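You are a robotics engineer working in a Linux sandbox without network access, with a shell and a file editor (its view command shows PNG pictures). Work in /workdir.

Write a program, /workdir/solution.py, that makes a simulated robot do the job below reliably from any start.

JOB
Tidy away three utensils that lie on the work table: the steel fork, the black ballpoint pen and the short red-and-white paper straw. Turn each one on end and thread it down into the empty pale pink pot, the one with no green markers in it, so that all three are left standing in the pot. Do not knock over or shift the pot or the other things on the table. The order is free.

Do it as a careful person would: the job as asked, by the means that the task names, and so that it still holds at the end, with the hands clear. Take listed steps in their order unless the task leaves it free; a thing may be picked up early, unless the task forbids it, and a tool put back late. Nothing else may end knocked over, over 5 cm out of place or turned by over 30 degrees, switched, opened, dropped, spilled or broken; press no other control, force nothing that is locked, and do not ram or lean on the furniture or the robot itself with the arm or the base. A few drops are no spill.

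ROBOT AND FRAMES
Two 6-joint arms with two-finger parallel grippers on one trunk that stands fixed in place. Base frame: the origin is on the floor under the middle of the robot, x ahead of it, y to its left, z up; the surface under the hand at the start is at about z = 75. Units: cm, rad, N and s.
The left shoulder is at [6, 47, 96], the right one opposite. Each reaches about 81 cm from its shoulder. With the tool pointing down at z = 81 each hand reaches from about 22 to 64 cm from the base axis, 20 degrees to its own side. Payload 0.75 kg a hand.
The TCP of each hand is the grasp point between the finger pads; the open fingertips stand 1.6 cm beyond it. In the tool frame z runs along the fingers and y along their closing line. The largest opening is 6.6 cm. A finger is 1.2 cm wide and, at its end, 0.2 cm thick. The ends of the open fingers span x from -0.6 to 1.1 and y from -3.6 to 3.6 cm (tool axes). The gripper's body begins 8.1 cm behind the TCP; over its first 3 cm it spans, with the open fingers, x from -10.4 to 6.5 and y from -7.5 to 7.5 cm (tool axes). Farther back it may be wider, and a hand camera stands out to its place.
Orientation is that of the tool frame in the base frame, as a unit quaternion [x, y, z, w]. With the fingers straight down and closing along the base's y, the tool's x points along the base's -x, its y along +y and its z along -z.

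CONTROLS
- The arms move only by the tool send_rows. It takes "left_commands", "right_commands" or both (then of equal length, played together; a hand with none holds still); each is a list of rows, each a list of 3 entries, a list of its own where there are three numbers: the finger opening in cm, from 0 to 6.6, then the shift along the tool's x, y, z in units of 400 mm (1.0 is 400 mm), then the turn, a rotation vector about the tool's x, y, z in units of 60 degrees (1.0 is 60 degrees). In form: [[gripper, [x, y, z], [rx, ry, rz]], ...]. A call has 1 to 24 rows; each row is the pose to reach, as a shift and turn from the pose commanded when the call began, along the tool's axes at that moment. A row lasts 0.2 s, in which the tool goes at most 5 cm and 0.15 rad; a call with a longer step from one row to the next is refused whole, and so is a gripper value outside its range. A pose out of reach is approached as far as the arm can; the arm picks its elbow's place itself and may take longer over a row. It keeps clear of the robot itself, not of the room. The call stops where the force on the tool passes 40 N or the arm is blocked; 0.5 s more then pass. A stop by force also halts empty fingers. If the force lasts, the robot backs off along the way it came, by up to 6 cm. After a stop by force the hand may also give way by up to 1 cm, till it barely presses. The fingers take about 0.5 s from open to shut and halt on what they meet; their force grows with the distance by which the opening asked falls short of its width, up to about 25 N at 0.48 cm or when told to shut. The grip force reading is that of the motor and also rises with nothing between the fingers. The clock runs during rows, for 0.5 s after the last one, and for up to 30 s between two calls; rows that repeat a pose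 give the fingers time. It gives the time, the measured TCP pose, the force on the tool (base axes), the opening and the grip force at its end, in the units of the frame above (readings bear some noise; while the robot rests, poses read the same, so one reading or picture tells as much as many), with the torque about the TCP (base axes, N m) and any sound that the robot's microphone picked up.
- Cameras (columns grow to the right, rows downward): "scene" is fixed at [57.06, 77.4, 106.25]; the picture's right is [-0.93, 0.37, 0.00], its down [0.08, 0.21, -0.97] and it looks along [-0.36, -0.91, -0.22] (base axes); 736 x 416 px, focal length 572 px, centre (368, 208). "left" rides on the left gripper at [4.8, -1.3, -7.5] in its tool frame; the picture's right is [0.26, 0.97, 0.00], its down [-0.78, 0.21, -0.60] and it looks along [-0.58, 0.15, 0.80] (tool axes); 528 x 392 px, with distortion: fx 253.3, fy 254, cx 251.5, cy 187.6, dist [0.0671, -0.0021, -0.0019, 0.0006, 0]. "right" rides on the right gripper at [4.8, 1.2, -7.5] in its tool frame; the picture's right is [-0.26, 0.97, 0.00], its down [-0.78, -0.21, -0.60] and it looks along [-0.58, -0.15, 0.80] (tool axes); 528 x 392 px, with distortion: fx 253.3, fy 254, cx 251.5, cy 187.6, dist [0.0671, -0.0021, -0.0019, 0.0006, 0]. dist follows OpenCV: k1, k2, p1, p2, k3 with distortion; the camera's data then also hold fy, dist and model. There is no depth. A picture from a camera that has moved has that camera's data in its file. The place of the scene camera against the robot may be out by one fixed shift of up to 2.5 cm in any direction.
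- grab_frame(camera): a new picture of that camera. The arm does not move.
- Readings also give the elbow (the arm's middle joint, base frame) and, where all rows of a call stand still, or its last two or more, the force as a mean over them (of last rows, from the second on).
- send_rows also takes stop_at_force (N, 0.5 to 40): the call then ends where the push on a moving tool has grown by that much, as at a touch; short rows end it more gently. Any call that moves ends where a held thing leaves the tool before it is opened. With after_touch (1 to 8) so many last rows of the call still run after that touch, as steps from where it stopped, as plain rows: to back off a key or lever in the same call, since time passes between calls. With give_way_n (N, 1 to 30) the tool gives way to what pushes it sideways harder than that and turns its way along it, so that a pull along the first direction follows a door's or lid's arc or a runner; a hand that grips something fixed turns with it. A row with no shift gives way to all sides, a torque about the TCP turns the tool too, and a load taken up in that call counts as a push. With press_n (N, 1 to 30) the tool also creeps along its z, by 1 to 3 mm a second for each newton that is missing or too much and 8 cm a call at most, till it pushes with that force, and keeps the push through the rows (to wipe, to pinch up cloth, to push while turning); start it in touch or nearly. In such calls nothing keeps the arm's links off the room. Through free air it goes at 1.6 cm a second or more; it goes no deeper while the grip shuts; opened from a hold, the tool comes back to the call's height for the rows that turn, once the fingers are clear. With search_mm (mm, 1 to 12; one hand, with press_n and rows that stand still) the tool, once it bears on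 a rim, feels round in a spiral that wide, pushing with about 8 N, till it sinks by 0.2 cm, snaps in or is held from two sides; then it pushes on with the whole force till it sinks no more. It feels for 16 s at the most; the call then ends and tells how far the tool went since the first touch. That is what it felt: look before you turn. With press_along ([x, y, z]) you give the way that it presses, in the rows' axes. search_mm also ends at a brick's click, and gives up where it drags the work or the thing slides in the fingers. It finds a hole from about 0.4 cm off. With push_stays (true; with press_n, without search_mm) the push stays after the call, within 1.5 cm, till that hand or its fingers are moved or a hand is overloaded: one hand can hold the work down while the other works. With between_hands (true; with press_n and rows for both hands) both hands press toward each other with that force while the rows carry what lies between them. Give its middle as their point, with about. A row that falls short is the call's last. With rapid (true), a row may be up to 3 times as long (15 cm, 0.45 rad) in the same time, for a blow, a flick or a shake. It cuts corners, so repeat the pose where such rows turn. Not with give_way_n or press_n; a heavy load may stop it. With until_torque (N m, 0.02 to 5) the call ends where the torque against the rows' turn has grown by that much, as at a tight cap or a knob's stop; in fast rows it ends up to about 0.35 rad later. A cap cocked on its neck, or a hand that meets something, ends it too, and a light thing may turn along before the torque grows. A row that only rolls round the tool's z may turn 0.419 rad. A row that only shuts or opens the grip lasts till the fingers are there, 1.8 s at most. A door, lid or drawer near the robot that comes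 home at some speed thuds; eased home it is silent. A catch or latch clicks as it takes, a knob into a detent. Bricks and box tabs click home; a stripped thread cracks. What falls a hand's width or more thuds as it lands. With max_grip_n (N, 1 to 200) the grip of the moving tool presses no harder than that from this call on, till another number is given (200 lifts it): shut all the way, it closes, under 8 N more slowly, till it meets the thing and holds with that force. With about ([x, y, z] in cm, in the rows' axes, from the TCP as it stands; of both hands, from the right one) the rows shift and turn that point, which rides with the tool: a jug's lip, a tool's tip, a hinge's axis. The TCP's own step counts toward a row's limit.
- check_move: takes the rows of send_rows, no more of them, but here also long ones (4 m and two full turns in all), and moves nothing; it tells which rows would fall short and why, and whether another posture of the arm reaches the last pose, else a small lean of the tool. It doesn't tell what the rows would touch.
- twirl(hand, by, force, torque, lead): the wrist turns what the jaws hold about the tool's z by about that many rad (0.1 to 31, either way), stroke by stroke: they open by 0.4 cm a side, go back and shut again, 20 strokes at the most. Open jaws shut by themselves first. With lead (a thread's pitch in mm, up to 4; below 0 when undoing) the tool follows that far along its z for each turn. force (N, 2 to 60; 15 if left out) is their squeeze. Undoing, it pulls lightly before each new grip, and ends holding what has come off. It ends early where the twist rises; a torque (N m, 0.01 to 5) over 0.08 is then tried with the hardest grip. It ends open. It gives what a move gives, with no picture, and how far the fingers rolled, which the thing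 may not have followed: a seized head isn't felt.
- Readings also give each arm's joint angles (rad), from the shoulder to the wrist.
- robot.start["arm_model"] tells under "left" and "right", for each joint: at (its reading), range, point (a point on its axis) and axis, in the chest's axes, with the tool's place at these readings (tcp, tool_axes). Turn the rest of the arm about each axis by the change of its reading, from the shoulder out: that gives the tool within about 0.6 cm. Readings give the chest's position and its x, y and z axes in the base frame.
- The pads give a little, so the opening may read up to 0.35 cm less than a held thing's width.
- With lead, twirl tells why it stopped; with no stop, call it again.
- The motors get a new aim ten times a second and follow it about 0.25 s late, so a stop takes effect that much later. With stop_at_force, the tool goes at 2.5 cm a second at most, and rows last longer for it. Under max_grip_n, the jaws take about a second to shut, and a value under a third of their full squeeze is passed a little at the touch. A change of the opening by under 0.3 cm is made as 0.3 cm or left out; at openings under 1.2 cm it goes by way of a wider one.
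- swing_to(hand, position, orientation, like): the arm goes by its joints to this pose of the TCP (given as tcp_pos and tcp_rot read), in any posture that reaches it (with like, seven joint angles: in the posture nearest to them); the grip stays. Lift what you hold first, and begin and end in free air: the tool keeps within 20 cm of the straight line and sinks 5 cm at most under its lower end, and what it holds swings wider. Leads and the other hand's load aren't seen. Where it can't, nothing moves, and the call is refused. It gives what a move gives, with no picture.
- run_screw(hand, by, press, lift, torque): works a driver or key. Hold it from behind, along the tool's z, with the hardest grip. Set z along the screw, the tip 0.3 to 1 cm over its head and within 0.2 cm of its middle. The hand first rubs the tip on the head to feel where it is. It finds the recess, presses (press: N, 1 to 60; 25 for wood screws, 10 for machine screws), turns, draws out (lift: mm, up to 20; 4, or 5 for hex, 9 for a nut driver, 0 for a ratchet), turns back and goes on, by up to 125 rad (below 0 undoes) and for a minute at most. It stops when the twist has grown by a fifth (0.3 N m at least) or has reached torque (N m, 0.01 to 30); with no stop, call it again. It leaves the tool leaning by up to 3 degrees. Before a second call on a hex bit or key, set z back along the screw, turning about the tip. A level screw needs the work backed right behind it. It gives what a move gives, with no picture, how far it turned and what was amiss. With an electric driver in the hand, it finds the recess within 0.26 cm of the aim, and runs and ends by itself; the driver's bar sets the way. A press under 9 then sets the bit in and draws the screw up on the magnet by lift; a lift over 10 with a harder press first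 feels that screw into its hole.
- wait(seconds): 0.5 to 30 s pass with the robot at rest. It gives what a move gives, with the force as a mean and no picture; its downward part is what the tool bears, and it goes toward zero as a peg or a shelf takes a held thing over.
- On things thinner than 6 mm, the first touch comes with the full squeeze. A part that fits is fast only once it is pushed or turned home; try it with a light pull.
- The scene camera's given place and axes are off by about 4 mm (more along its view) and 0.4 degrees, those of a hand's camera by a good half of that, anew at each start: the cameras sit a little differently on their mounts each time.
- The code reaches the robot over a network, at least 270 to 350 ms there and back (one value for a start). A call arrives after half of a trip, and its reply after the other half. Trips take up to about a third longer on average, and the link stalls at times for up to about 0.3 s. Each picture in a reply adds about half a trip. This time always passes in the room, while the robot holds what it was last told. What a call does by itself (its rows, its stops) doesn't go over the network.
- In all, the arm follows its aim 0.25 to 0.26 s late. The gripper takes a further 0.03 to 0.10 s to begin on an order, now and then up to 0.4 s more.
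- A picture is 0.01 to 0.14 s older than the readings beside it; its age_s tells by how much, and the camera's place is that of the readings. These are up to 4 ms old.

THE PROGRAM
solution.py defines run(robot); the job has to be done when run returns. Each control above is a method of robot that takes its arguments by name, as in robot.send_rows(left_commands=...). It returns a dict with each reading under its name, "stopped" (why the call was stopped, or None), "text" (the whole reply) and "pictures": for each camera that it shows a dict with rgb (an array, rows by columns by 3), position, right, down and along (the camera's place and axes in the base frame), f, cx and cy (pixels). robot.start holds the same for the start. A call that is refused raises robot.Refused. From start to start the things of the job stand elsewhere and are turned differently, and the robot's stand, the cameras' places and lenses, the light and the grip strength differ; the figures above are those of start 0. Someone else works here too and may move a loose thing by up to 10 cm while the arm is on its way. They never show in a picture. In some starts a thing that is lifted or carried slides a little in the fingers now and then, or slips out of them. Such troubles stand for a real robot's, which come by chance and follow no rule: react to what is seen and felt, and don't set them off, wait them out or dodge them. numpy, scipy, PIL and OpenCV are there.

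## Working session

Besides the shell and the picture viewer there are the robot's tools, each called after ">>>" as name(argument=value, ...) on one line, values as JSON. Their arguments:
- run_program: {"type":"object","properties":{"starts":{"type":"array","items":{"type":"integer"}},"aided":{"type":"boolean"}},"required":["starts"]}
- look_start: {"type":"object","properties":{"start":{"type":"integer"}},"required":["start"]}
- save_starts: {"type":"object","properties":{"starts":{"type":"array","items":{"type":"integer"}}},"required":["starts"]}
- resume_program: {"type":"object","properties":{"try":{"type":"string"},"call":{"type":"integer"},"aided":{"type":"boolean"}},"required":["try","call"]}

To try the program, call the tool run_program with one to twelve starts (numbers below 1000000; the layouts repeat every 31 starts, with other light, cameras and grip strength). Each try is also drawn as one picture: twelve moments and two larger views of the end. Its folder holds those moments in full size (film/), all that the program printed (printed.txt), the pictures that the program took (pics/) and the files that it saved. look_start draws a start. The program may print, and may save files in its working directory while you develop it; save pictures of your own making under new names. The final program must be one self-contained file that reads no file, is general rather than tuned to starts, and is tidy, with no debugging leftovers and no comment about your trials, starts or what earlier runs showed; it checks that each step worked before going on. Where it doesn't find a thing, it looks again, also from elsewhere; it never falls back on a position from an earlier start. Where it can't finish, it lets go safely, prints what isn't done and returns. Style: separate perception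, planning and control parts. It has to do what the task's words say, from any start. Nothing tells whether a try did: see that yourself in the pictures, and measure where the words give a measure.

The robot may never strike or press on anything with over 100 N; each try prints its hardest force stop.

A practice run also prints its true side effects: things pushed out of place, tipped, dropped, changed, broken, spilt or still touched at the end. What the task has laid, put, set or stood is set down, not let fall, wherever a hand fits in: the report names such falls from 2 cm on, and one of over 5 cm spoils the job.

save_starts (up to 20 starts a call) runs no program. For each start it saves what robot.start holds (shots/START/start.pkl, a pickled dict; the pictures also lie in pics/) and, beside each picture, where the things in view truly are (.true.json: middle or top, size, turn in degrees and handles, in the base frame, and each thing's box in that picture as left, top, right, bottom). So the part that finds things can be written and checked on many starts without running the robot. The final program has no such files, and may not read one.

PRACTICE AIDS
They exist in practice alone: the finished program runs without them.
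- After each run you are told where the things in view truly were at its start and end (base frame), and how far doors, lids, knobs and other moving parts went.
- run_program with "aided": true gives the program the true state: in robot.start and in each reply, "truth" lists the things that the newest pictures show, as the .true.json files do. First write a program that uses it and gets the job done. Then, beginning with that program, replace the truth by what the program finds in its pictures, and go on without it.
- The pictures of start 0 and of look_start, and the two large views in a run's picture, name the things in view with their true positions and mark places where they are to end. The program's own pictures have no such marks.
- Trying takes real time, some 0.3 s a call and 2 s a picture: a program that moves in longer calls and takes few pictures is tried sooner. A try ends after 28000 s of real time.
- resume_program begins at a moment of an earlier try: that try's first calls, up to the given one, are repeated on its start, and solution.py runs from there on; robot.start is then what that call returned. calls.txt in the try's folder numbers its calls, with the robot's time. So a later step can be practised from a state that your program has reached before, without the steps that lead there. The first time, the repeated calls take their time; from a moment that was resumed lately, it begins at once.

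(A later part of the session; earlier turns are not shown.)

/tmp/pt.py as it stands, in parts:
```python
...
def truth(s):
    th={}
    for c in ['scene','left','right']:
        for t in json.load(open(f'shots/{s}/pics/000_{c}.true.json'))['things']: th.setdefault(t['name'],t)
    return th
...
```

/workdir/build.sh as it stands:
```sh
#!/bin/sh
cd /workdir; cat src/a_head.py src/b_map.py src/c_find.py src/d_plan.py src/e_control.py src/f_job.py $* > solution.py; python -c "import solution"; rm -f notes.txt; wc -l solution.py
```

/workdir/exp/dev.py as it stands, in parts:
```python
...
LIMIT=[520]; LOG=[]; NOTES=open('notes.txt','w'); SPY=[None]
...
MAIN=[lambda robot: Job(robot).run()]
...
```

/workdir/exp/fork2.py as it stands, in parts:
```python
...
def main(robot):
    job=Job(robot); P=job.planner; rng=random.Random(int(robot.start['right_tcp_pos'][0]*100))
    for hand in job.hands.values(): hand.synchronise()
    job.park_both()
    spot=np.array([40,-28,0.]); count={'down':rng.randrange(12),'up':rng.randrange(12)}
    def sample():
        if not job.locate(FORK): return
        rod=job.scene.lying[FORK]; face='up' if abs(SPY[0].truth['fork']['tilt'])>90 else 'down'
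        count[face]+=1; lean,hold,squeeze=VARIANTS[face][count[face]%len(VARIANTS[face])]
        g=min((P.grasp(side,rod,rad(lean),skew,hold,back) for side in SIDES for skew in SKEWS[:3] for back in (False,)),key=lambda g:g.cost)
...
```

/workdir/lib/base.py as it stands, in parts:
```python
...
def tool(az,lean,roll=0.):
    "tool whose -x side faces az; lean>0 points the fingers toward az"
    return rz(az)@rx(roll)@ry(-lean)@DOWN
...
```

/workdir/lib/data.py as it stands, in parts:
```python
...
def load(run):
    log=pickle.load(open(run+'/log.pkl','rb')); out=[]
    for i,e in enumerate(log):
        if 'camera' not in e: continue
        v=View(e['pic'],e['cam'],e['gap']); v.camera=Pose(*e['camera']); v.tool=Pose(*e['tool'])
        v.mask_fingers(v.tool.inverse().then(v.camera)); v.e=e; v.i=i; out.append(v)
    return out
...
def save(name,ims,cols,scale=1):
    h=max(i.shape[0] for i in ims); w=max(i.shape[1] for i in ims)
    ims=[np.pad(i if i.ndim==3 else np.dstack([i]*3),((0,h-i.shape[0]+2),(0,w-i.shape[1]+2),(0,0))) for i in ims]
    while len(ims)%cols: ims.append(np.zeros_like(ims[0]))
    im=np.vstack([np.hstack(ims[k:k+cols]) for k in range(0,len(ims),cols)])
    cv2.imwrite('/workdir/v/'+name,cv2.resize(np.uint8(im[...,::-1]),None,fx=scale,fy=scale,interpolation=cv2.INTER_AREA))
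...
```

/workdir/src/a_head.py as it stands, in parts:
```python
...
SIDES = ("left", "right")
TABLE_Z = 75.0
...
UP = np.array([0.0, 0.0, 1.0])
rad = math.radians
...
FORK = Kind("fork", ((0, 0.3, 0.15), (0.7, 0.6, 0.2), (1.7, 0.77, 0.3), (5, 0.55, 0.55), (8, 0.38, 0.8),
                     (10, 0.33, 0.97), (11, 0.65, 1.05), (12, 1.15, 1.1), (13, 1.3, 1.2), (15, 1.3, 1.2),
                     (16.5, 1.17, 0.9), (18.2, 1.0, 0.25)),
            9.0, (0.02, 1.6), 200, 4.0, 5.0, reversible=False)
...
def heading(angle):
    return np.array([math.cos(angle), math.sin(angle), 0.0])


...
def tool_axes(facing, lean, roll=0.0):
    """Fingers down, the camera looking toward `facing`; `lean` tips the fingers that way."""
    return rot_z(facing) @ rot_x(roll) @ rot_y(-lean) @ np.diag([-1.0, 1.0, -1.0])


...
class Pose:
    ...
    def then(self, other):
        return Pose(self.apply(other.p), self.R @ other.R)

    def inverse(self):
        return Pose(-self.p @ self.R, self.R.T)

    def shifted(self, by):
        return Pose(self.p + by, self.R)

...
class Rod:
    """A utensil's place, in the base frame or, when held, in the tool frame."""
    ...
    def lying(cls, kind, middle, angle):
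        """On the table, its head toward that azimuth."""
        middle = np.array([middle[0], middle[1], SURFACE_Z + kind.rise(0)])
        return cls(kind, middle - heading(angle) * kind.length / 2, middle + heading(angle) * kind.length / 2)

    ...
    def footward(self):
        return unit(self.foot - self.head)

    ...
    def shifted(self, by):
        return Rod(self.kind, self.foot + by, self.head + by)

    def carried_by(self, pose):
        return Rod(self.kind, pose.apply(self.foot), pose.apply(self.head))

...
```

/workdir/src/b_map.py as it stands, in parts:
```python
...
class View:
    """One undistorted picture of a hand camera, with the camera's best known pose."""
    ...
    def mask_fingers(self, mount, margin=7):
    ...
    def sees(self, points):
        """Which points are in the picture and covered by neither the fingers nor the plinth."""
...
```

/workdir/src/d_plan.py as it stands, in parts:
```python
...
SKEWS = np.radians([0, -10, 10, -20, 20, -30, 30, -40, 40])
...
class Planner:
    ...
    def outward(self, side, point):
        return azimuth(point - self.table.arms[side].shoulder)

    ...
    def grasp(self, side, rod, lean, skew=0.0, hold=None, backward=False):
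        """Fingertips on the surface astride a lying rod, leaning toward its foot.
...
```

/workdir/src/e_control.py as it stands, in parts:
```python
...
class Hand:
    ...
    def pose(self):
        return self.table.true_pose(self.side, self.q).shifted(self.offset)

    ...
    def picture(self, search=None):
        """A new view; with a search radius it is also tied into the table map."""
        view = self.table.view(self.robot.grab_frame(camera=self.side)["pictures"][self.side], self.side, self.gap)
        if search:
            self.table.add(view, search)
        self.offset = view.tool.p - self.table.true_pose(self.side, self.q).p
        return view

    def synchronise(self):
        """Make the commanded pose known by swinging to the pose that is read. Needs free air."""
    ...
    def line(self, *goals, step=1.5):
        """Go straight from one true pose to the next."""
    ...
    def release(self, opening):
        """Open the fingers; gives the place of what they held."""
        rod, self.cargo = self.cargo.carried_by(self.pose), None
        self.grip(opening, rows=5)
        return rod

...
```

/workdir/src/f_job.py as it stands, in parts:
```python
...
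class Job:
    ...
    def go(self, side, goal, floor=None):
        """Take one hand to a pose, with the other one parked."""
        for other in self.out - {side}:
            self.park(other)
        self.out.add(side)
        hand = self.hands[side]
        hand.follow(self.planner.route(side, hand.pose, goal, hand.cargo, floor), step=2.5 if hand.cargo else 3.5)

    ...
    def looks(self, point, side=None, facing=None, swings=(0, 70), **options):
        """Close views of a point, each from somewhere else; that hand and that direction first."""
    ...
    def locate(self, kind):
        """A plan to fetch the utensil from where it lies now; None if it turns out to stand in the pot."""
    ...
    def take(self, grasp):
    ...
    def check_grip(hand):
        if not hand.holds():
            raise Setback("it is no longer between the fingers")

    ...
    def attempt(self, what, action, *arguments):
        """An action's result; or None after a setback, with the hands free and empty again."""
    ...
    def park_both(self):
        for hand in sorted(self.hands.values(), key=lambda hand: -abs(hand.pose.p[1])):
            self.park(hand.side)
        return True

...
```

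```bash
cd /workdir; ls runs/019_start75/pics | grep png | sed -n 14,40p | tr '\n' ' '; ls runs/019_start77/pics | grep png | sed -n 30,70p | tr '\n' ' '; grep -n "lying fork" runs/019_start77/notes.txt | head -12;  grep -n "lying fork" runs/019_start81/notes.txt | head; grep -n "pot " runs/019_start81/notes.txt | cut -c1-120 | head -60; cat runs/019_start81/printed.txt
```

```text
036_right.png 038_right.png 041_right.png 045_right.png 049_left.png 054_right.png 057_right.png 072_right.png 074_right.png 078_right.png 082_right.png 086_right.png 087_right.png 092_right.png 097_left.png 099_left.png 102_left.png 106_right.png 112_left.png 114_left.png 116_left.png 118_left.png 121_left.png 123_left.png 127_left.png 130_right.png 132_right.png 116_right.png 117_right.png 120_right.png 123_right.png 125_right.png 126_right.png 132_right.png 135_right.png 138_right.png 153_right.png 154_right.png 158_right.png 160_right.png 162_right.png 163_right.png 168_right.png 178_right.png 379_right.png 383_right.png 399_right.png 400_right.png 403_right.png 405_right.png 407_right.png 408_right.png 414_right.png 417_left.png 419_left.png 421_left.png 425_left.png 427_left.png 430_left.png 432_left.png 434_left.png 436_left.png 439_left.png 442_right.png 444_right.png 446_right.png 449_right.png 451_right.png 3: 35   lying fork [0.78 0.44 0.39] [45.35 -3.83] [45.1, -3.5, 75.8]
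6: 40   lying fork [0.86 0.52] [45.14 -3.64] [45.1, -3.5, 75.8]
18: 74   lying fork [0.89 0.53] [ 48.51 -24.27] [48.5, -24.0, 75.7]
19: 76   lying fork [0.94 0.56 0.46] [ 48.46 -24.27] [48.5, -24.0, 75.7]
30:106   lying fork [0.9  0.56] [ 49.51 -24.22] [49.6, -23.9, 75.7]
31:108   lying fork [0.94 0.56] [ 49.58 -24.21] [49.6, -23.9, 75.7]
42:138   lying fork [0.88 0.59 0.47] [ 34.2  -31.19] [33.9, -31.1, 75.7]
51:336   lying fork [0.97 0.55 0.35] [ 34.06 -31.17] [33.9, -31.1, 75.7]
62:369   lying fork [] None [49.1, -26.1, 76.1]
71:409   lying fork [0.39] [ 71.61 -36.66] [49.1, -26.1, 76.1]
82:451   lying fork [0.43 0.41 0.35] [71.87 12.19] [49.1, -26.1, 76.1]
93:493   lying fork [0.39 0.37] [71.39 12.26] [49.1, -26.1, 76.1]
3: 35   lying fork [0.65 0.42 0.4 ] [45.37 -8.22] [45.1, -8.5, 75.8]
6: 41   lying fork [0.84 0.48 0.47] [45.14 -8.15] [45.1, -8.5, 75.8]
17: 74   lying fork [0.98 0.55] [ 47.35 -23.27] [46.9, -23.4, 75.7]
18: 77   lying fork [0.97 0.54 0.44] [ 47.4  -23.17] [46.9, -23.4, 75.7]
29:109   lying fork [] None [45.7, -21.3, 76.1]
40:154   lying fork [0.38 0.37 0.36] [ 70.18 -44.3 ] [45.7, -21.3, 76.1]
48:196   lying fork [0.5  0.49 0.41] [71.17 11.3 ] [45.7, -21.3, 76.1]
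61:242   lying fork [0.44 0.42 0.39] [71.55  8.66] [45.7, -21.3, 76.1]
74:288   lying fork [0.51 0.37 0.36] [47.14 22.57] [45.7, -21.3, 76.1]
82:330   lying fork [0.5 0.4 0.4] [71.22 10.73] [45.7, -21.3, 76.1]
4: 35   pot [0.89 0.54 0.49] [26.52  7.52] [26.1, 7.6, 79.4]
5: 38   pot [1.] [26.52  7.57] [26.1, 7.6, 79.4]
30:113   pot [1.] [26.52  7.61] [26.1, 7.6, 79.4]
32:115   pot [1.   0.41 0.4 ] [26.55  7.59] [26.1, 7.6, 79.4]
34:117   pot [0.99 0.43 0.35] [26.52  7.56] [26.1, 7.6, 79.4]
36:120   pot [0.99 0.37] [26.51  7.59] [26.1, 7.6, 79.4]
41:154   pot [0.53 0.48 0.45] [ 65.76 -54.89] [26.1, 7.6, 79.4]
42:156   pot [0.53 0.47 0.41] [ 65.5 -55.2] [26.1, 7.6, 79.4]
43:158   pot [0.52 0.46 0.4 ] [ 65.31 -54.8 ] [26.1, 7.6, 79.4]
44:160   pot [0.48 0.48 0.43] [ 70.85 -11.27] [26.1, 7.6, 79.4]
45:163   pot [0.51 0.5  0.47] [70.86 14.45] [26.1, 7.6, 79.4]
49:196   pot [0.99 0.6  0.4 ] [26.52  7.55] [26.1, 7.6, 79.4]
50:199   pot [1.] [26.55  7.61] [26.1, 7.6, 79.4]
51:201   pot [1.] [26.55  7.59] [26.1, 7.6, 79.4]
53:203   pot [1.  0.4 0.4] [26.54  7.57] [26.1, 7.6, 79.4]
55:205   pot [0.99 0.42] [26.53  7.54] [26.1, 7.6, 79.4]
57:208   pot [0.99 0.36] [26.51  7.57] [26.1, 7.6, 79.4]
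62:242   pot [0.9  0.56 0.45] [26.57  7.54] [26.1, 7.6, 79.4]
63:245   pot [1.] [26.55  7.6 ] [26.1, 7.6, 79.4]
64:247   pot [1.] [26.56  7.58] [26.1, 7.6, 79.4]
66:249   pot [1.   0.4  0.39] [26.55  7.56] [26.1, 7.6, 79.4]
68:251   pot [0.99 0.42] [26.54  7.52] [26.1, 7.6, 79.4]
70:254   pot [0.99 0.36] [26.51  7.56] [26.1, 7.6, 79.4]
75:288   pot [0.54 0.48 0.45] [ 65.71 -54.93] [26.1, 7.6, 79.4]
76:290   pot [0.54 0.46 0.38] [ 65.46 -55.14] [26.1, 7.6, 79.4]
77:292   pot [0.53 0.43 0.4 ] [ 65.29 -54.85] [26.1, 7.6, 79.4]
78:294   pot [0.49 0.46 0.36] [ 70.77 -11.27] [26.1, 7.6, 79.4]
79:297   pot [0.51 0.49 0.46] [70.88 14.43] [26.1, 7.6, 79.4]
83:330   pot [0.98 0.59 0.46] [26.53  7.52] [26.1, 7.6, 79.4]
84:333   pot [1.] [26.55  7.58] [26.1, 7.6, 79.4]
85:335   pot [1.] [26.55  7.57] [26.1, 7.6, 79.4]
87:337   pot [1.   0.41 0.39] [26.54  7.55] [26.1, 7.6, 79.4]
89:339   pot [0.99 0.42] [26.52  7.52] [26.1, 7.6, 79.4]
91:342   pot [0.99 0.37] [26.51  7.55] [26.1, 7.6, 79.4]
96:376   pot [0.9  0.56 0.48] [26.56  7.53] [26.1, 7.6, 79.4]
97:379   pot [1.] [26.55  7.58] [26.1, 7.6, 79.4]
98:381   pot [1.] [26.56  7.59] [26.1, 7.6, 79.4]
100:383   pot [1.   0.4  0.39] [26.53  7.53] [26.1, 7.6, 79.4]
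102:385   pot [0.99 0.42] [26.51  7.51] [26.1, 7.6, 79.4]
104:388   pot [0.99 0.37] [26.51  7.55] [26.1, 7.6, 79.4]
109:422   pot [0.53 0.5  0.45] [ 65.67 -54.86] [26.1, 7.6, 79.4]
110:424   pot [0.53 0.44 0.37] [ 65.45 -55.12] [26.1, 7.6, 79.4]
111:426   pot [0.52 0.45 0.41] [ 65.24 -54.84] [26.1, 7.6, 79.4]
112:428   pot [0.46 0.44 0.4 ] [ 70.58 -11.11] [26.1, 7.6, 79.4]
113:430   pot [0.44 0.42] [ 71.31 -11.26] [26.1, 7.6, 79.4]
117:464   pot [0.99 0.59 0.5 ] [26.53  7.52] [26.1, 7.6, 79.4]
118:467   pot [1.] [26.56  7.58] [26.1, 7.6, 79.4]
119:469   pot [1.] [26.56  7.57] [26.1, 7.6, 79.4]
121:471   pot [1.  0.4 0.4] [26.54  7.54] [26.1, 7.6, 79.4]
123:473   pot [1.   0.42] [26.53  7.5 ] [26.1, 7.6, 79.4]
125:476   pot [0.99 0.36] [26.51  7.55] [26.1, 7.6, 79.4]
sample: it was not found where a hand can take it
sample: the empty pot was not found
sample: it was not found where a hand can take it
sample: it was not found where a hand can take it
sample: the empty pot was not found
sample: it was not found where a hand can take it
sample: it was not found where a hand can take it
sample: the empty pot was not found
sample: it was not found where a hand can take it
```

View /workdir/runs/019_start75/pics/071_right.png

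```text
The path /workdir/runs/019_start75/pics/071_right.png does not exist. Please provide a valid path.
```

```bash
cd /workdir; ls runs/019_start75/pics | grep png | sed -n 1,200p | tr '\n' ' ' | cut -c1-900; echo; head -90 runs/019_start75/calls.txt | tail -30 | cut -c1-150; cat runs/019_start75/pics/072_right.json
```

```text
000_left.png 000_right.png 000_scene.png 007_left.png 009_left.png 012_left.png 015_left.png 017_left.png 020_left.png 024_left.png 028_right.png 030_right.png 033_right.png 036_right.png 038_right.png 041_right.png 045_right.png 049_left.png 054_right.png 057_right.png 072_right.png 074_right.png 078_right.png 082_right.png 086_right.png 087_right.png 092_right.png 097_left.png 099_left.png 102_left.png 106_right.png 112_left.png 114_left.png 116_left.png 118_left.png 121_left.png 123_left.png 127_left.png 130_right.png 132_right.png 135_right.png 137_right.png 139_right.png 141_right.png 145_right.png 149_left.png 151_left.png 153_left.png 156_left.png 159_right.png 165_left.png 167_left.png 169_left.png 171_left.png 174_left.png 176_left.png 179_left.png 183_right.png 185_right.png 187_right.png 189_right.png 191_right.png 194_right.png 197_right.png 201_left.png 203_left.png 205_left

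61 135.2 s send_rows
62 136.4 s send_rows
63 136.8 s grab_frame
64 142.7 s send_rows
65 144.1 s send_rows
66 144.4 s grab_frame
67 144.9 s grab_frame
68 147.6 s send_rows
69 149.6 s send_rows
70 154.3 s send_rows
71 154.6 s grab_frame
72 161.2 s send_rows
73 162.9 s send_rows
74 167.2 s send_rows
75 167.5 s grab_frame
76 171.0 s send_rows
77 171.3 s grab_frame
78 176.5 s send_rows
79 176.8 s grab_frame
80 181.9 s send_rows
81 186.8 s send_rows
82 187.1 s grab_frame
83 189.3 s send_rows
84 190.4 s swing_to
85 195.4 s send_rows
86 197.3 s send_rows
87 197.7 s grab_frame
88 200.6 s send_rows
89 201.0 s grab_frame
90 203.9 s send_rows
{"position": [39.26, -2.43, 85.78], "right": [0.1787, 0.9839, -0.0087], "down": [0.5982, -0.1016, 0.7949], "along": [0.7811, -0.1473, -0.6068], "f": 253.3, "cx": 251.5, "cy": 187.6, "fy": 254.0, "dist": [0.0671, -0.0021, -0.0019, 0.0006, 0], "model": "radial", "age_s": 0.021}
```

```bash
cd /workdir; cat > lib/t30.py <<'E'
import cv2,numpy as np,glob,json,sys
sys.path.insert(0,'lib'); from data import *
ims=[]
for run,c in (('019_start75',(46.3,-27.2,76.1)),('019_start77',(49.1,-26.1,76.1)),('019_start81',(45.7,-21.3,76.1))):
    log=pickle.load(open(f'runs/{run}/log.pkl','rb'))
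    print(run,len(log),sum('pic' in e for e in log))
    best=[]
    for e in log:
        if 'pic' not in e or 'camera' not in e: continue
        t=e['truth'].get('fork')
        if abs(t['centre'][2]-76.1)>0.1: continue
        v=View(e['pic'],e['cam'],e['gap']); v.camera=Pose(*e['camera']); v.tool=Pose(*e['tool']); v.mask_fingers(v.tool.inverse().then(v.camera))
        P=np.array(t['centre'])+np.linspace(-9,9,10)[:,None]*heading(rad(t['yaw']))
        if v.sees(P).mean()>0.85: best.append((np.linalg.norm(v.camera.p-t['centre']),e['n'],v,t))
    best.sort(key=lambda b:b[0]); print([(round(b[0]),b[1]) for b in best[:6]], best[0][3])
    for b in best[:2]: ims.append(b[2].rgb)
save('side.png',ims,2)
E
python lib/t30.py
```

```text
019_start75 199 176
[(21, 71), (32, 341), (32, 479), (32, 203), (32, 116), (32, 254)] {'name': 'fork', 'centre': [46.3, -27.2, 76.1], 'size': [18.2, 2.6, 1.5], 'yaw': -177.0, 'tilt': 80, 'foot_top_z': [74.5, 77.7]}
019_start77 145 94
[(25, 369), (32, 530), (32, 409), (32, 488), (33, 404), (33, 535)] {'name': 'fork', 'centre': [49.1, -26.1, 76.1], 'size': [18.2, 2.6, 1.5], 'yaw': -177.0, 'tilt': 80, 'foot_top_z': [74.5, 77.7]}
019_start81 186 154
[(22, 109), (33, 242), (33, 371), (33, 376), (33, 237), (33, 196)] {'name': 'fork', 'centre': [45.7, -21.3, 76.1], 'size': [18.2, 2.6, 1.5], 'yaw': -121.0, 'tilt': 80, 'foot_top_z': [74.5, 77.7]}
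```

View /workdir/v/side.png

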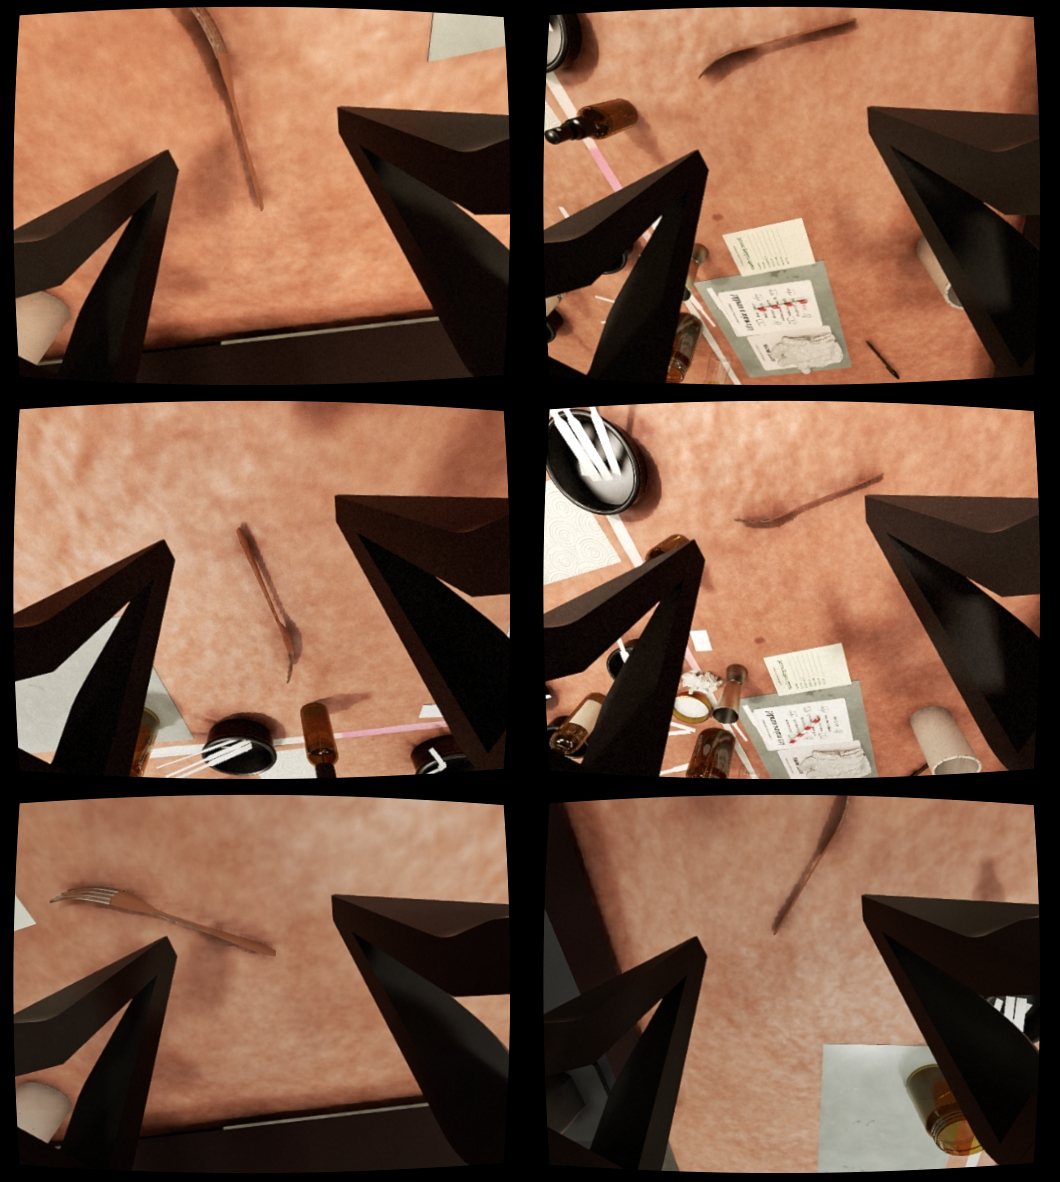

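```bash
cd /workdir; cat > exp/fork3.py <<'E'

import random, dataclasses
LIMIT[0]=900
RES=open('res.txt','w')
UPK=dataclasses.replace(FORK,profile=tuple((a,h,max(0.1,0.25+0.085*a-r)) for a,h,r in FORK.profile),gaps=(0.02,2.9),opening=4.6)
EDGEK=dataclasses.replace(FORK,profile=tuple((a,0.15,0.77+0.04*a) for a,h,r in FORK.profile))
VARIANTS={'down':[(35,9,200)],'up':[(35,16,200),(20,16,200),(35,15,200),(35,16.7,200)],'edge':[(35,9,200),(20,9,200)]}
def main(robot):
    global presence
    job=Job(robot); P=job.planner; rng=random.Random(int(robot.start['right_tcp_pos'][0]*100))
    for hand in job.hands.values(): hand.synchronise()
    job.park_both()
    spot=np.array([40,-28,0.]); count={k:rng.randrange(12) for k in VARIANTS}
    job.locate(FORK); bias=job.scene.lying[FORK].middle-SPY[0].truth['fork']['centre']
    presence=lambda rod,view: LOG[-1].update(tag='above',kind='fork') or 1.0
    def sample():
        for _ in range(2):
            t=SPY[0].truth['fork']; c=np.array(t['centre'])+bias; c[2]=75.5
            for swing in (rng.uniform(-90,0),rng.uniform(0,90))[:1+(t['tilt']>30)]:
                next(job.looks(c+[rng.uniform(-3,3),rng.uniform(-3,3),0],None,rad(swing)),None); LOG[-1].update(tag='look',kind='fork',bias=bias)
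            if np.linalg.norm(np.subtract(SPY[0].truth['fork']['centre'],t['centre']))<0.5: break
        t=SPY[0].truth['fork']; face='down' if t['tilt']<30 else 'up' if t['tilt']>140 else 'edge'
        kind={'down':FORK,'up':UPK,'edge':EDGEK}[face]
        rod=Rod.lying(kind,np.array(t['centre'])+bias,rad(t['yaw']+180)); job.scene.lying.pop(FORK,None); job.scene.lying.pop(UPK,None); job.scene.lying.pop(EDGEK,None); job.scene.lying[kind]=rod
        count[face]+=1; lean,hold,squeeze=VARIANTS[face][count[face]%len(VARIANTS[face])]
        g=min((P.grasp(side,rod,rad(lean),skew,hold) for side in SIDES for skew in SKEWS[:3]),key=lambda g:g.cost); back=False
        if g.cost>30:
            lean,back,side=min(itertools.product((25,10,-10,-25),(False,True),SIDES),key=lambda o:P.grasp(o[2],rod,rad(o[0]),0,hold,o[1]).cost+3*o[1]-o[0]/20)
            g=P.grasp(side,rod,rad(lean),0,hold,back)
            if g.cost>60: raise SystemExit('no grasp')
        hand=job.hands[g.side]; gaps=[]; stage='take'
        def state():
            hand.picture(); t=SPY[0].truth['fork']; r=hand.cargo.carried_by(hand.pose)
            gaps.append((hand.gap,np.round(hand.pose.R.T@(np.array(t['centre'])+bias*[1,1,0]-r.middle),1).tolist(),t['tilt'],round(math.degrees(math.asin(-r.footward[2]))),round(float(t['foot_top_z'][0]-r.foot[2]),1)))
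        try:
            job.take(g); state()
            sign=-1 if back else 1
            for k,tilt in enumerate((70,60) if face!='down' else ()):
                stage='carry%d'%k
                axes=tool_axes(P.outward(g.side,spot)+math.pi*(not back)+0.8*k,rad(lean-sign*tilt))
                job.go(g.side,Pose(spot+UP*(TABLE_Z+8)-axes@hand.cargo.foot,axes),floor=TABLE_Z+6); state(); job.check_grip(hand)
            stage='ok'
            tilt=rng.uniform(75,110)
            axes=tool_axes(P.outward(g.side,spot)+math.pi*(not back)+rng.uniform(-0.5,0.5),rad(lean-sign*tilt))
            job.go(g.side,Pose(spot+UP*(TABLE_Z+rng.uniform(1.5,8))-axes@hand.cargo.foot,axes),floor=TABLE_Z+1)
            hand.release(6); hand.line(hand.pose.shifted(6*UP)); hand.picture()
        finally:
            print(face,t['centre'],t['yaw'],lean,back,hold,stage,*gaps,file=RES,flush=True)
    for _ in range(12): job.attempt('sample',sample)
MAIN[0]=main
E
./build.sh exp/dev.py exp/fork3.py
```

```text
1795 solution.py
```

>>> run_program(starts=[63,71,75,81], aided=true)

```text
start 63: the program ran to its end; ended at 804 s after 405 calls; force stops 1, the hardest at 40 N; side effects: none; picture: runs/020_start63/film.png
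truly, at the start (base frame, cm): fork middle [45.1, -3.5, 75.8], turned 0.0 degrees; pot top [34.0, 10.4, 75.7], turned 180.0 degrees; ballpoint pen middle [30.9, 38.4, 75.4], turned -63.0 degrees; paper straw middle [58.0, 12.3, 75.6], turned 174.0 degrees; pen pot middle [34.0, 10.4, 79.4], turned 180.0 degrees; record card middle [54.8, 1.4, 75.1], turned -88.0 degrees; used glove middle [54.1, 29.8, 76.4]; scent menu middle [57.0, 29.7, 75.1], turned -88.0 degrees; instruction card middle [58.5, 16.3, 75.2], turned -90.0 degrees; scent menu middle [59.0, 17.0, 75.1], turned -91.0 degrees; metal sheet middle [58.3, 22.4, 75.0], turned -89.0 degrees; jigger middle [67.3, -0.3, 79.3], turned -90.0 degrees; ink pad middle [51.0, 57.5, 75.8], turned -90.0 degrees
truly, at the end (base frame, cm): fork middle [38.1, -34.6, 75.7], turned 60.0 degrees; pot top [34.0, 10.4, 75.7], turned 180.0 degrees; ballpoint pen middle [30.9, 38.4, 75.4], turned -63.0 degrees; paper straw middle [58.0, 12.3, 75.6], turned 174.0 degrees; spray button middle [67.5, -24.4, 85.4], slid to -0.0 (shut 0.0, open 0.4); spray head middle [67.5, -24.4, 80.1], turned -50.0 degrees; spray bottle middle [67.5, -24.4, 79.0], turned -50.0 degrees; rubber stamp middle [44.5, 68.5, 78.9], turned -90.0 degrees; ink pad middle [51.0, 57.5, 75.8], turned -90.0 degrees; scent strip middle [68.3, -39.9, 78.3], turned -120.0 degrees; candle jar middle [63.9, -50.1, 79.8], turned -20.0 degrees; scent strip middle [71.2, -40.3, 77.9], turned -100.0 degrees; dish with the black cherry strip middle [71.8, -36.1, 76.5], turned -90.0 degrees; dial middle [47.0, 77.5, 79.8], turned to 0.0 degrees (shut 0.0, open 355.0); scent strip middle [72.5, -40.5, 78.0], turned -97.0 degrees; record card middle [54.8, 1.6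, 75.1], turned -88.0 degrees
truly, parts that move: dial turns from 0 (shut) to 355 (open) degrees: 0 at the start, 0 to 0 on the way, 0 at the end; spray button slides from 0 (shut) to 4 (open) mm: -0 at the start, -0 to -0 on the way, -0 at the end
sample: the right arm was stopped: stopped in row 7 (right hand): the held thing left the tool; the commanded pose is now the measured one
sample: the right arm was stopped: stopped in row 2 (right hand): the force on the tool passed its limit at 40 N (the readings are from after the stop); the commanded pose is now the measured one

start 71: the program ran to its end; ended at 674 s after 379 calls; force stops 0; side effects: none; picture: runs/020_start71/film.png
truly, at the start (base frame, cm): fork middle [45.1, -8.5, 75.8], turned 0.0 degrees; pot top [28.7, 3.3, 75.7], turned 96.0 degrees; ballpoint pen middle [38.1, 20.0, 75.4], turned -154.0 degrees; paper straw middle [62.3, 12.1, 75.6], turned -46.0 degrees; used glove middle [54.1, 24.8, 76.4]; scent menu middle [57.0, 24.7, 75.1], turned -88.0 degrees; pen pot middle [28.7, 3.3, 79.4], turned 96.0 degrees; metal sheet middle [58.3, 17.4, 75.0], turned -89.0 degrees; scent menu middle [59.0, 12.0, 75.1], turned -91.0 degrees; instruction card middle [58.5, 11.3, 75.2], turned -90.0 degrees; ink pad middle [51.0, 52.5, 75.8], turned -90.0 degrees; mixing glass middle [74.1, 24.6, 83.2], turned -90.0 degrees; record card middle [54.8, -3.6, 75.1], turned -88.0 degrees; scent strip middle [68.2, 9.1, 75.2], turned 95.0 degrees; wick middle [77.0, 12.1, 81.8], turned -90.0 degrees; putty lump middle [74.4, 42.2, 75.9], turned 16.0 degrees
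truly, at the end (base frame, cm): fork middle [33.3, -33.9, 75.3], turned 42.0 degrees; pot top [28.7, 3.3, 75.7], turned 96.0 degrees; ballpoint pen middle [38.1, 20.0, 75.4], turned -154.0 degrees; paper straw middle [62.3, 12.1, 75.6], turned -46.0 degrees; spray button middle [67.5, -29.4, 85.4], slid to -0.0 (shut 0.0, open 0.4); spray head middle [67.5, -29.4, 80.1], turned -50.0 degrees; spray bottle middle [67.5, -29.4, 79.0], turned -50.0 degrees; rubber stamp middle [44.5, 63.5, 78.9], turned -90.0 degrees; ink pad middle [51.0, 52.5, 75.8], turned -90.0 degrees; record card middle [54.8, -3.6, 75.1], turned -88.0 degrees; pen pot middle [28.7, 3.3, 79.4], turned 96.0 degrees; scent strip middle [68.3, -44.9, 78.3], turned -120.0 degrees; dial middle [47.0, 72.5, 79.8], turned to 0.0 degrees (shut 0.0, open 355.0); scent strip middle [71.2, -45.2, 77.9], turned -100.0 degrees; kitchen timer middle [47.0, 72.5, 76.7], turned -90.0 degrees; dish with the black cherry strip middle [71.8, -41.1, 76.5], turned -90.0 degrees
truly, parts that move: dial turns from 0 (shut) to 355 (open) degrees: 0 at the start, 0 to 0 on the way, 0 at the end; spray button slides from 0 (shut) to 4 (open) mm: -0 at the start, -0 to -0 on the way, -0 at the end
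sample: the right arm was stopped: stopped in row 4 (right hand): the held thing left the tool; the commanded pose is now the measured one
sample: the right arm was stopped: stopped in row 11 (right hand): the held thing left the tool; the commanded pose is now the measured one
sample: the right arm was stopped: stopped in row 6 (right hand): the held thing left the tool; the commanded pose is now the measured one
sample: the right arm was stopped: stopped in row 5 (right hand): the held thing left the tool; the commanded pose is now the measured one
sample: the fingers missed it

start 75: the program ran to its end; ended at 854 s after 426 calls; force stops 2, the hardest at 56 N; side effects: none; picture: runs/020_start75/film.png
truly, at the start (base frame, cm): fork middle [45.1, -3.5, 75.8], turned 0.0 degrees; pot top [27.7, 6.7, 75.7], turned 100.0 degrees; ballpoint pen middle [39.0, 36.0, 75.4], turned -69.0 degrees; paper straw middle [56.3, 15.0, 75.6], turned -176.0 degrees; pen pot middle [27.7, 6.7, 79.4], turned 100.0 degrees; used glove middle [54.1, 29.8, 76.4]; scent menu middle [57.0, 29.7, 75.1], turned -88.0 degrees; metal sheet middle [58.3, 22.4, 75.0], turned -89.0 degrees; ink pad middle [51.0, 57.5, 75.8], turned -90.0 degrees; instruction card middle [58.5, 16.3, 75.2], turned -90.0 degrees; record card middle [54.8, 1.4, 75.1], turned -88.0 degrees; scent menu middle [59.0, 17.0, 75.1], turned -91.0 degrees
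truly, at the end (base frame, cm): fork middle [43.3, -21.9, 75.7], turned 109.0 degrees; pot top [27.7, 6.7, 75.7], turned 100.0 degrees; ballpoint pen middle [39.0, 36.0, 75.4], turned -69.0 degrees; paper straw middle [56.3, 15.0, 75.6], turned -176.0 degrees; spray bottle middle [67.5, -24.4, 79.0], turned -50.0 degrees; record card middle [54.8, 1.4, 75.1], turned -88.0 degrees; pen pot middle [27.7, 6.7, 79.4], turned 100.0 degrees; jigger middle [67.3, -0.3, 79.3], turned -90.0 degrees; wipe sachet middle [70.9, -8.3, 75.1], turned 172.0 degrees; dish with the black cherry strip middle [71.8, -36.1, 76.5], turned -90.0 degrees; ink pad middle [51.0, 57.5, 75.8], turned -90.0 degrees; crumpled tissue middle [74.0, -0.3, 76.3]; instruction card middle [58.5, 16.3, 75.2], turned -90.0 degrees; scent menu middle [59.0, 17.0, 75.1], turned -91.0 degrees; metal sheet middle [57.9, -58.8, 75.1], turned -93.0 degrees; used glove middle [54.1, 29.8, 76.4]
truly, parts that move: dial turns from 0 (shut) to 355 (open) degrees: 0 at the start, 0 to 0 on the way, 0 at the end; spray button slides from 0 (shut) to 4 (open) mm: -0 at the start, -0 to -0 on the way, -0 at the end
sample: the right arm was stopped: stopped in row 1 (right hand): the force on the tool passed its limit at 40 N (the readings are from after the stop); the commanded pose is now the measured one
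sample: the right arm was stopped: stopped in row 18 (right hand): the held thing left the tool; the commanded pose is now the measured one
sample: the right arm was stopped: stopped in row 14 (right hand): the held thing left the tool; the commanded pose is now the measured one
sample: the right arm was stopped: stopped in row 3 (right hand): the held thing left the tool; the commanded pose is now the measured one
sample: the right arm was stopped: stopped in row 3 (right hand): the force on the tool passed its limit at 56 N (the readings are from after the stop); the commanded pose is now the measured one
sample: the right arm was stopped: stopped in row 9 (right hand): the held thing left the tool; the commanded pose is now the measured one

start 81: the program ran to its end; ended at 749 s after 408 calls; force stops 0; side effects: fork was dropped, not set down; picture: runs/020_start81/film.png
truly, at the start (base frame, cm): fork middle [45.1, -8.5, 75.8], turned 0.0 degrees; pot top [26.1, 7.6, 75.7], turned 51.0 degrees; ballpoint pen middle [27.6, 26.3, 75.4], turned 144.0 degrees; paper straw middle [58.7, 12.1, 75.6], turned 177.0 degrees; pen pot middle [26.1, 7.6, 79.4], turned 51.0 degrees; used glove middle [54.1, 24.8, 76.4]; record card middle [54.8, -3.6, 75.1], turned -88.0 degrees; scent menu middle [57.0, 24.7, 75.1], turned -88.0 degrees; instruction card middle [58.5, 11.3, 75.2], turned -90.0 degrees; metal sheet middle [58.3, 17.4, 75.0], turned -89.0 degrees; ink pad middle [51.0, 52.5, 75.8], turned -90.0 degrees; scent menu middle [59.0, 12.0, 75.1], turned -91.0 degrees; jigger middle [67.3, -5.3, 79.3], turned -90.0 degrees; rubber stamp middle [44.5, 63.5, 78.9], turned -90.0 degrees; scent strip middle [68.2, 9.1, 75.2], turned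 95.0 degrees; mixing glass middle [74.1, 24.6, 83.2], turned -90.0 degrees
truly, at the end (base frame, cm): fork middle [30.3, -31.9, 75.3], turned 23.0 degrees; pot top [26.1, 7.6, 75.7], turned 51.0 degrees; ballpoint pen middle [27.6, 26.3, 75.4], turned 144.0 degrees; paper straw middle [58.7, 12.1, 75.6], turned 177.0 degrees; spray button middle [67.5, -29.4, 85.4], slid to -0.0 (shut 0.0, open 0.4); spray head middle [67.5, -29.4, 80.1], turned -50.0 degrees; spray bottle middle [67.5, -29.4, 79.0], turned -50.0 degrees; ink pad middle [51.0, 52.5, 75.8], turned -90.0 degrees; record card middle [54.8, -3.1, 75.1], turned -88.0 degrees; scent strip middle [68.3, -44.9, 78.3], turned -120.0 degrees; candle jar middle [63.9, -55.1, 79.8], turned -20.0 degrees; pen pot middle [26.1, 7.6, 79.4], turned 51.0 degrees; scent strip middle [71.2, -45.3, 77.9], turned -100.0 degrees; dish with the black cherry strip middle [71.8, -41.1, 76.5], turned -90.0 degrees; jigger middle [67.3, -5.3, 79.3], turned -90.0 degrees; gift card middle [56.0, 64.5, 75.0], turned -86.0 degrees
truly, parts that move: dial turns from 0 (shut) to 355 (open) degrees: 0 at the start, 0 to 0 on the way, 0 at the end; spray button slides from 0 (shut) to 4 (open) mm: -0 at the start, -0 to -0 on the way, -0 at the end
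```

```bash
cd /workdir; for f in runs/020_start*/res.txt; do echo == $f; cat $f; done; grep -B6 -A2 "passed its limit" runs/020_start*/notes.txt | cut -c1-220
```

```text
== runs/020_start63/res.txt
down [45.1, -3.5, 75.8] 0.0 35 False 9 ok (0.78, [0.0, 0.2, -0.1], 0, 5, 0.0)
up [35.2, -35.0, 75.3] 51.0 20 False 16 ok (2.47, [-0.3, 0.4, 0.1], 175, 1, -1.4) (2.47, [-0.3, -0.3, -0.0], 104, 72, -0.7) (2.47, [-0.2, -0.4, 0.1], 114, 62, -0.8)
down [32.2, -31.4, 75.7] 16.0 35 False 9 ok (0.78, [0.0, 0.4, 0.1], 9, 4, -0.4)
up [47.0, -18.0, 75.3] -116.0 10 False 15 take
up [46.8, -17.8, 75.3] -117.0 -10 False 16.7 ok (2.39, [-0.0, -0.1, 0.1], 175, 2, -1.2) (2.39, [-0.1, -0.1, 0.2], 102, 72, -0.5) (2.39, [0.0, 0.0, 0.6], 112, 63, -0.8)
edge [46.7, -18.5, 76.1] -121.0 20 False 9 ok (0.08, [-0.0, -0.1, -0.1], 89, 2, -1.1) (0.08, [-0.2, -0.2, -0.3], 83, 72, -0.2) (0.08, [-0.1, -0.2, -0.2], 84, 62, 0.1)
up [37.3, -29.5, 75.3] 49.0 35 False 16 ok (2.44, [0.2, 0.4, 0.0], 175, 0, -1.6) (2.44, [0.2, -0.2, 0.2], 103, 71, -0.5) (2.44, [0.5, -0.2, 0.4], 111, 62, -0.9)
down [33.8, -33.3, 75.7] 35.0 35 False 9 ok (0.83, [-0.0, 0.4, 0.2], 1, 3, -0.5)
up [34.9, -34.0, 75.3] 46.0 20 False 16 ok (2.47, [0.0, 0.2, 0.1], 175, 0, -1.6) (2.47, [-0.1, -0.4, 0.2], 101, 72, -0.6) (2.47, [0.2, -0.3, 0.5], 111, 62, -1.0)
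down [31.9, -28.6, 75.7] 5.0 35 False 9 ok (0.81, [0.1, 0.3, -0.0], 2, 3, -0.3)
up [36.7, -37.1, 75.3] 59.0 35 False 15 take
up [36.7, -37.1, 75.3] 59.0 35 False 16.7 ok (2.44, [0.1, 0.4, 0.1], 175, 2, -1.4) (2.44, [0.2, -0.3, 0.2], 101, 73, -0.5) (2.42, [0.8, -0.5, 0.6], 110, 62, -1.0)
== runs/020_start71/res.txt
down [45.1, -8.5, 75.8] 0.0 35 False 9 ok (0.8, [0.3, 0.1, 0.3], 17, 4, -3.1)
down [46.0, -9.3, 75.7] -1.0 35 False 9 ok (0.8, [0.2, 0.1, 0.0], 0, 4, -0.2)
up [36.5, -31.2, 75.3] 37.0 35 False 15 carry0 (2.43, [-0.3, 0.2, -0.1], 175, 0, -1.0)
up [37.9, -28.4, 75.3] 79.0 35 False 16.7 ok (2.43, [0.1, 0.4, 0.0], 175, 2, -1.3) (2.43, [0.0, 0.3, 0.1], 105, 71, -0.5) (2.43, [0.4, 0.1, 0.5], 110, 63, -1.0)
down [32.6, -31.0, 75.7] 23.0 35 False 9 ok (0.82, [0.1, 0.1, 0.1], 1, 3, -0.5)
up [35.0, -30.6, 75.3] 35.0 -10 False 16 ok (2.43, [-0.0, 0.1, -0.1], 176, 2, -1.1) (2.43, [-0.1, 0.0, 0.2], 102, 72, -0.7) (2.42, [-0.2, 0.2, 0.6], 109, 62, -1.3)
down [39.9, -27.1, 75.7] 42.0 35 False 9 ok (0.83, [0.2, 0.2, 0.1], 2, 3, -0.5)
up [33.9, -34.3, 75.3] 47.0 20 False 16 ok (2.45, [-0.2, 0.1, -0.1], 177, 1, -1.0) (2.43, [-0.4, 0.0, -0.0], 104, 71, -0.8) (2.42, [-0.3, -0.0, 0.1], 113, 62, -1.0)
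down [31.6, -29.6, 75.7] 11.0 35 False 9 take
down [32.0, -28.5, 75.7] 12.0 35 False 9 ok (0.82, [0.1, 0.1, 0.1], 2, 3, -0.4)
down [34.3, -27.3, 75.7] 12.0 35 False 9 take
down [42.5, -30.6, 75.7] 12.0 35 False 9 ok (0.8, [0.1, 0.1, 0.2], 0, 3, -0.3)
== runs/020_start75/res.txt
down [45.1, -3.5, 75.8] 0.0 35 False 9 ok (0.78, [0.0, 0.2, 0.0], 3, 5, -0.4)
up [32.5, -33.7, 75.3] 40.0 -10 False 16.7 take
up [32.4, -33.6, 75.3] 38.0 -10 False 16 ok (2.44, [0.0, 0.1, 0.0], 176, 1, -1.3) (2.44, [-0.2, -0.6, -0.3], 104, 71, -0.6) (2.44, [-0.1, -0.5, 0.2], 114, 62, -0.9)
up [51.2, -38.0, 75.4] -99.0 20 False 16 ok (2.46, [-0.2, -0.2, -0.2], 175, 2, -1.0) (2.46, [-0.3, -0.2, -0.2], 105, 71, -0.5) (2.44, [-0.1, -0.2, -0.0], 115, 62, -0.6)
up [39.6, -42.6, 75.3] -118.0 35 False 15 ok (2.44, [-0.2, -0.5, -0.3], 174, 1, -1.1) (2.44, [-0.2, -0.3, -0.2], 103, 70, -0.5) (2.37, [0.1, -0.2, -0.0], 112, 61, -0.7)
down [30.3, -31.1, 75.7] 22.0 35 False 9 ok (0.8, [0.1, 0.3, -0.0], 1, 3, -0.6)
up [30.7, -28.9, 75.3] 7.0 -25 False 16.7 ok (2.39, [-0.1, 0.1, 0.1], 175, 2, -1.3) (2.39, [-0.4, -0.5, -0.2], 104, 73, -0.8) (2.39, [-0.5, -0.5, 0.2], 114, 63, -1.1)
up [49.1, -23.7, 75.3] -158.0 25 True 16 ok (2.46, [-0.0, -0.1, -0.1], 175, 2, -1.2) (2.46, [-0.2, 0.0, -0.2], 104, 72, -0.1) (2.44, [-0.0, 0.3, 0.6], 111, 62, -0.8)
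up [49.4, -26.4, 75.3] -170.0 -25 False 16 ok (2.46, [0.0, -0.2, -0.0], 175, 2, -1.3) (2.45, [0.2, -0.3, 0.3], 101, 72, -0.3) (2.44, [0.0, -0.4, 0.8], 111, 62, -0.8)
up [46.4, -20.9, 75.3] -132.0 10 False 15 carry0 (2.46, [-0.0, -0.2, -0.3], 174, 1, -1.2)
down [57.6, -21.7, 75.7] 130.0 -25 False 9 ok (0.83, [0.1, 0.1, 0.1], 1, 4, -0.2)
down [57.6, -22.1, 75.7] 130.0 -25 False 9 ok (0.77, [-0.3, 0.2, 0.8], 6, 5, -2.0)
== runs/020_start81/res.txt
down [45.1, -8.5, 75.8] 0.0 35 False 9 ok (0.75, [0.1, 0.0, 0.2], 1, 4, -0.4)
up [31.2, -30.0, 75.3] 11.0 -25 False 15 ok (2.45, [0.0, 0.0, -0.2], 176, 0, -1.3) (2.45, [-0.3, -0.5, -0.5], 104, 71, -0.7) (2.45, [-0.2, -0.6, -0.2], 115, 61, -0.9)
up [36.5, -24.3, 75.3] 28.0 10 False 16.7 ok (2.43, [-0.0, -0.0, 0.1], 175, 2, -1.4) (2.43, [-0.2, -0.7, -0.0], 104, 72, -0.6) (2.43, [-0.0, -0.8, 0.3], 114, 63, -0.7)
down [33.1, -32.8, 75.7] 37.0 35 False 9 ok (0.06, [-0.4, 0.4, -0.4], 87, 3, -0.7)
up [35.8, -27.4, 75.3] 9.0 10 False 16 ok (2.45, [0.0, 0.2, -0.1], 176, 0, -1.3) (2.45, [-0.3, -0.3, -0.1], 104, 72, -0.7) (2.45, [-0.1, -0.3, 0.1], 114, 62, -0.8)
up [46.5, -22.3, 75.3] -136.0 -25 False 16 ok (2.45, [-0.1, -0.1, -0.1], 174, 3, -1.1) (2.45, [0.1, -0.1, -0.2], 104, 72, -0.3) (2.45, [0.1, -0.1, 0.1], 115, 62, -0.5)
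up [35.7, -29.7, 75.3] 16.0 10 False 15 ok (2.45, [0.0, 0.2, -0.2], 175, 0, -1.3) (2.45, [-0.3, -0.4, -0.3], 104, 71, -0.7) (2.45, [-0.1, -0.4, 0.0], 114, 61, -0.7)
up [46.3, -22.0, 75.3] -134.0 -10 False 16.7 ok (2.38, [-0.1, -0.2, -0.0], 175, 3, -1.2) (2.38, [0.1, -0.1, -0.1], 104, 72, -0.3) (2.38, [0.2, -0.2, 0.2], 115, 62, -0.5)
up [47.5, -22.6, 75.3] -148.0 25 True 16 ok (2.45, [0.1, 0.0, -0.1], 175, 2, -1.2) (2.45, [-0.2, 0.0, -0.1], 105, 72, -0.2) (2.45, [-0.2, 0.1, 0.2], 115, 62, -0.4)
up [37.0, -30.4, 75.3] 31.0 10 False 16 ok (2.45, [-0.0, 0.3, 0.0], 176, 1, -1.3) (2.45, [-0.3, -0.4, -0.1], 104, 72, -0.7) (2.45, [-0.0, -0.5, 0.1], 114, 62, -0.7)
down [33.1, -35.2, 75.7] 45.0 35 False 9 ok (0.82, [0.2, 0.3, -0.1], 7, 3, -0.6)
down [45.4, -20.9, 75.7] -126.0 35 False 9 ok (0.74, [0.1, -0.5, 0.0], 0, 5, 0.0)
runs/020_start63/notes.txt-340 MOVED fork [31.9, -28.6, 75.7] [31.8, -27.6, 75.8] 5.0 6.0
runs/020_start63/notes.txt-340   closed 0.81
runs/020_start63/notes.txt-342    carry gap 0.81 true-pred(tool) [-0.41  0.05  0.35] tilt 2 pred 3 foot z 78.2 pred 78.5
runs/020_start63/notes.txt-343    carry gap 0.81 true-pred(tool) [-0.41  0.09  0.37] tilt 2 pred 3 foot z 78.2 pred 78.5
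runs/020_start63/notes.txt-346    carry gap 0.08 true-pred(tool) [0.38 0.2  0.92] tilt 85 pred 72 foot z 82.4 pred 82.9
runs/020_start63/notes.txt-353 grasp fork right lean 35 cost 0.0
runs/020_start63/notes.txt:368 send_rows STOPPED stopped in row 2 (right hand): the force on the tool passed its limit at 40 N (the readings are from after the stop); the commanded pose is now the measured one
runs/020_start63/notes.txt-374 grasp fork right lean 35 cost 0.2
runs/020_start63/notes.txt-389   touch [-0.15 -0.11 -0.16 -0.25 -0.11 -0.13 -0.03  0.02 -0.01] back [-0.04  0.02  0.02] F [-5.8, -7.0, 7.4] miss [ 0.65 -0.4  -0.17]
--
runs/020_start75/notes.txt- 62   closed 0.78
runs/020_start75/notes.txt- 64    carry gap 0.78 true-pred(tool) [ 0.46  0.   -0.31] tilt 3 pred 5 foot z 77.5 pred 77.9
runs/020_start75/notes.txt- 65    carry gap 0.78 true-pred(tool) [ 0.45  0.   -0.31] tilt 3 pred 5 foot z 77.5 pred 77.9
runs/020_start75/notes.txt- 68    carry gap 0.78 true-pred(tool) [-0.34 -0.58 -0.34] tilt 92 pred 81 foot z 82.8 pred 83.0
runs/020_start75/notes.txt- 75 grasp fork right lean -10 cost 0.0
runs/020_start75/notes.txt- 88   touch [-0.17 -0.1  -0.14 -0.19 -0.14 -0.01  0.   -0.  ] back [ 0.01  0.01 -0.01] F [-1.3, 2.5, 14.1] miss [ 0.04  0.01 -0.18]
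runs/020_start75/notes.txt: 89 send_rows STOPPED stopped in row 1 (right hand): the force on the tool passed its limit at 40 N (the readings are from after the stop); the commanded pose is now the measured one
runs/020_start75/notes.txt- 91 lay [ 27.43 -38.18  76.68]
runs/020_start75/notes.txt-101   touch [-0.17 -0.18 -0.17 -0.22 -0.04  0.   -0.01] back [0.   0.02 0.01] F [-4.8, -1.1, 12.4] miss [-0.06 -0.02 -0.16]
--
runs/020_start75/notes.txt-361    carry gap 0.0 true-pred(tool) [12.02 29.16  0.04] tilt 0 pred -22 foot z 75.0 pred 110.1
runs/020_start75/notes.txt-366 grasp fork right lean -25 cost 0.6
runs/020_start75/notes.txt-380   touch [-0.15 -0.2  -0.05 -0.07  0.   -0.01  0.01] back [0.01 0.03 0.01] F [-20.7, -15.7, 3.6] miss [-0.1   0.05 -0.23]
runs/020_start75/notes.txt-381   closed 0.83
runs/020_start75/notes.txt-383    carry gap 0.83 true-pred(tool) [-0.19  0.74  0.05] tilt 1 pred 4 foot z 78.0 pred 78.2
runs/020_start75/notes.txt-384    carry gap 0.83 true-pred(tool) [-0.1   0.67  0.  ] tilt 1 pred 4 foot z 78.1 pred 78.3
runs/020_start75/notes.txt:386 send_rows STOPPED stopped in row 3 (right hand): the force on the tool passed its limit at 56 N (the readings are from after the stop); the commanded pose is now the measured one
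runs/020_start75/notes.txt-388 lay [ 57.64 -20.88  76.55]
runs/020_start75/notes.txt-397   touch [-0.07 -0.04 -0.02 -0.01] back [0.01 0.   0.01] F [-14.5, -11.7, 4.4] miss [ 0.   -0.1   0.02]
```

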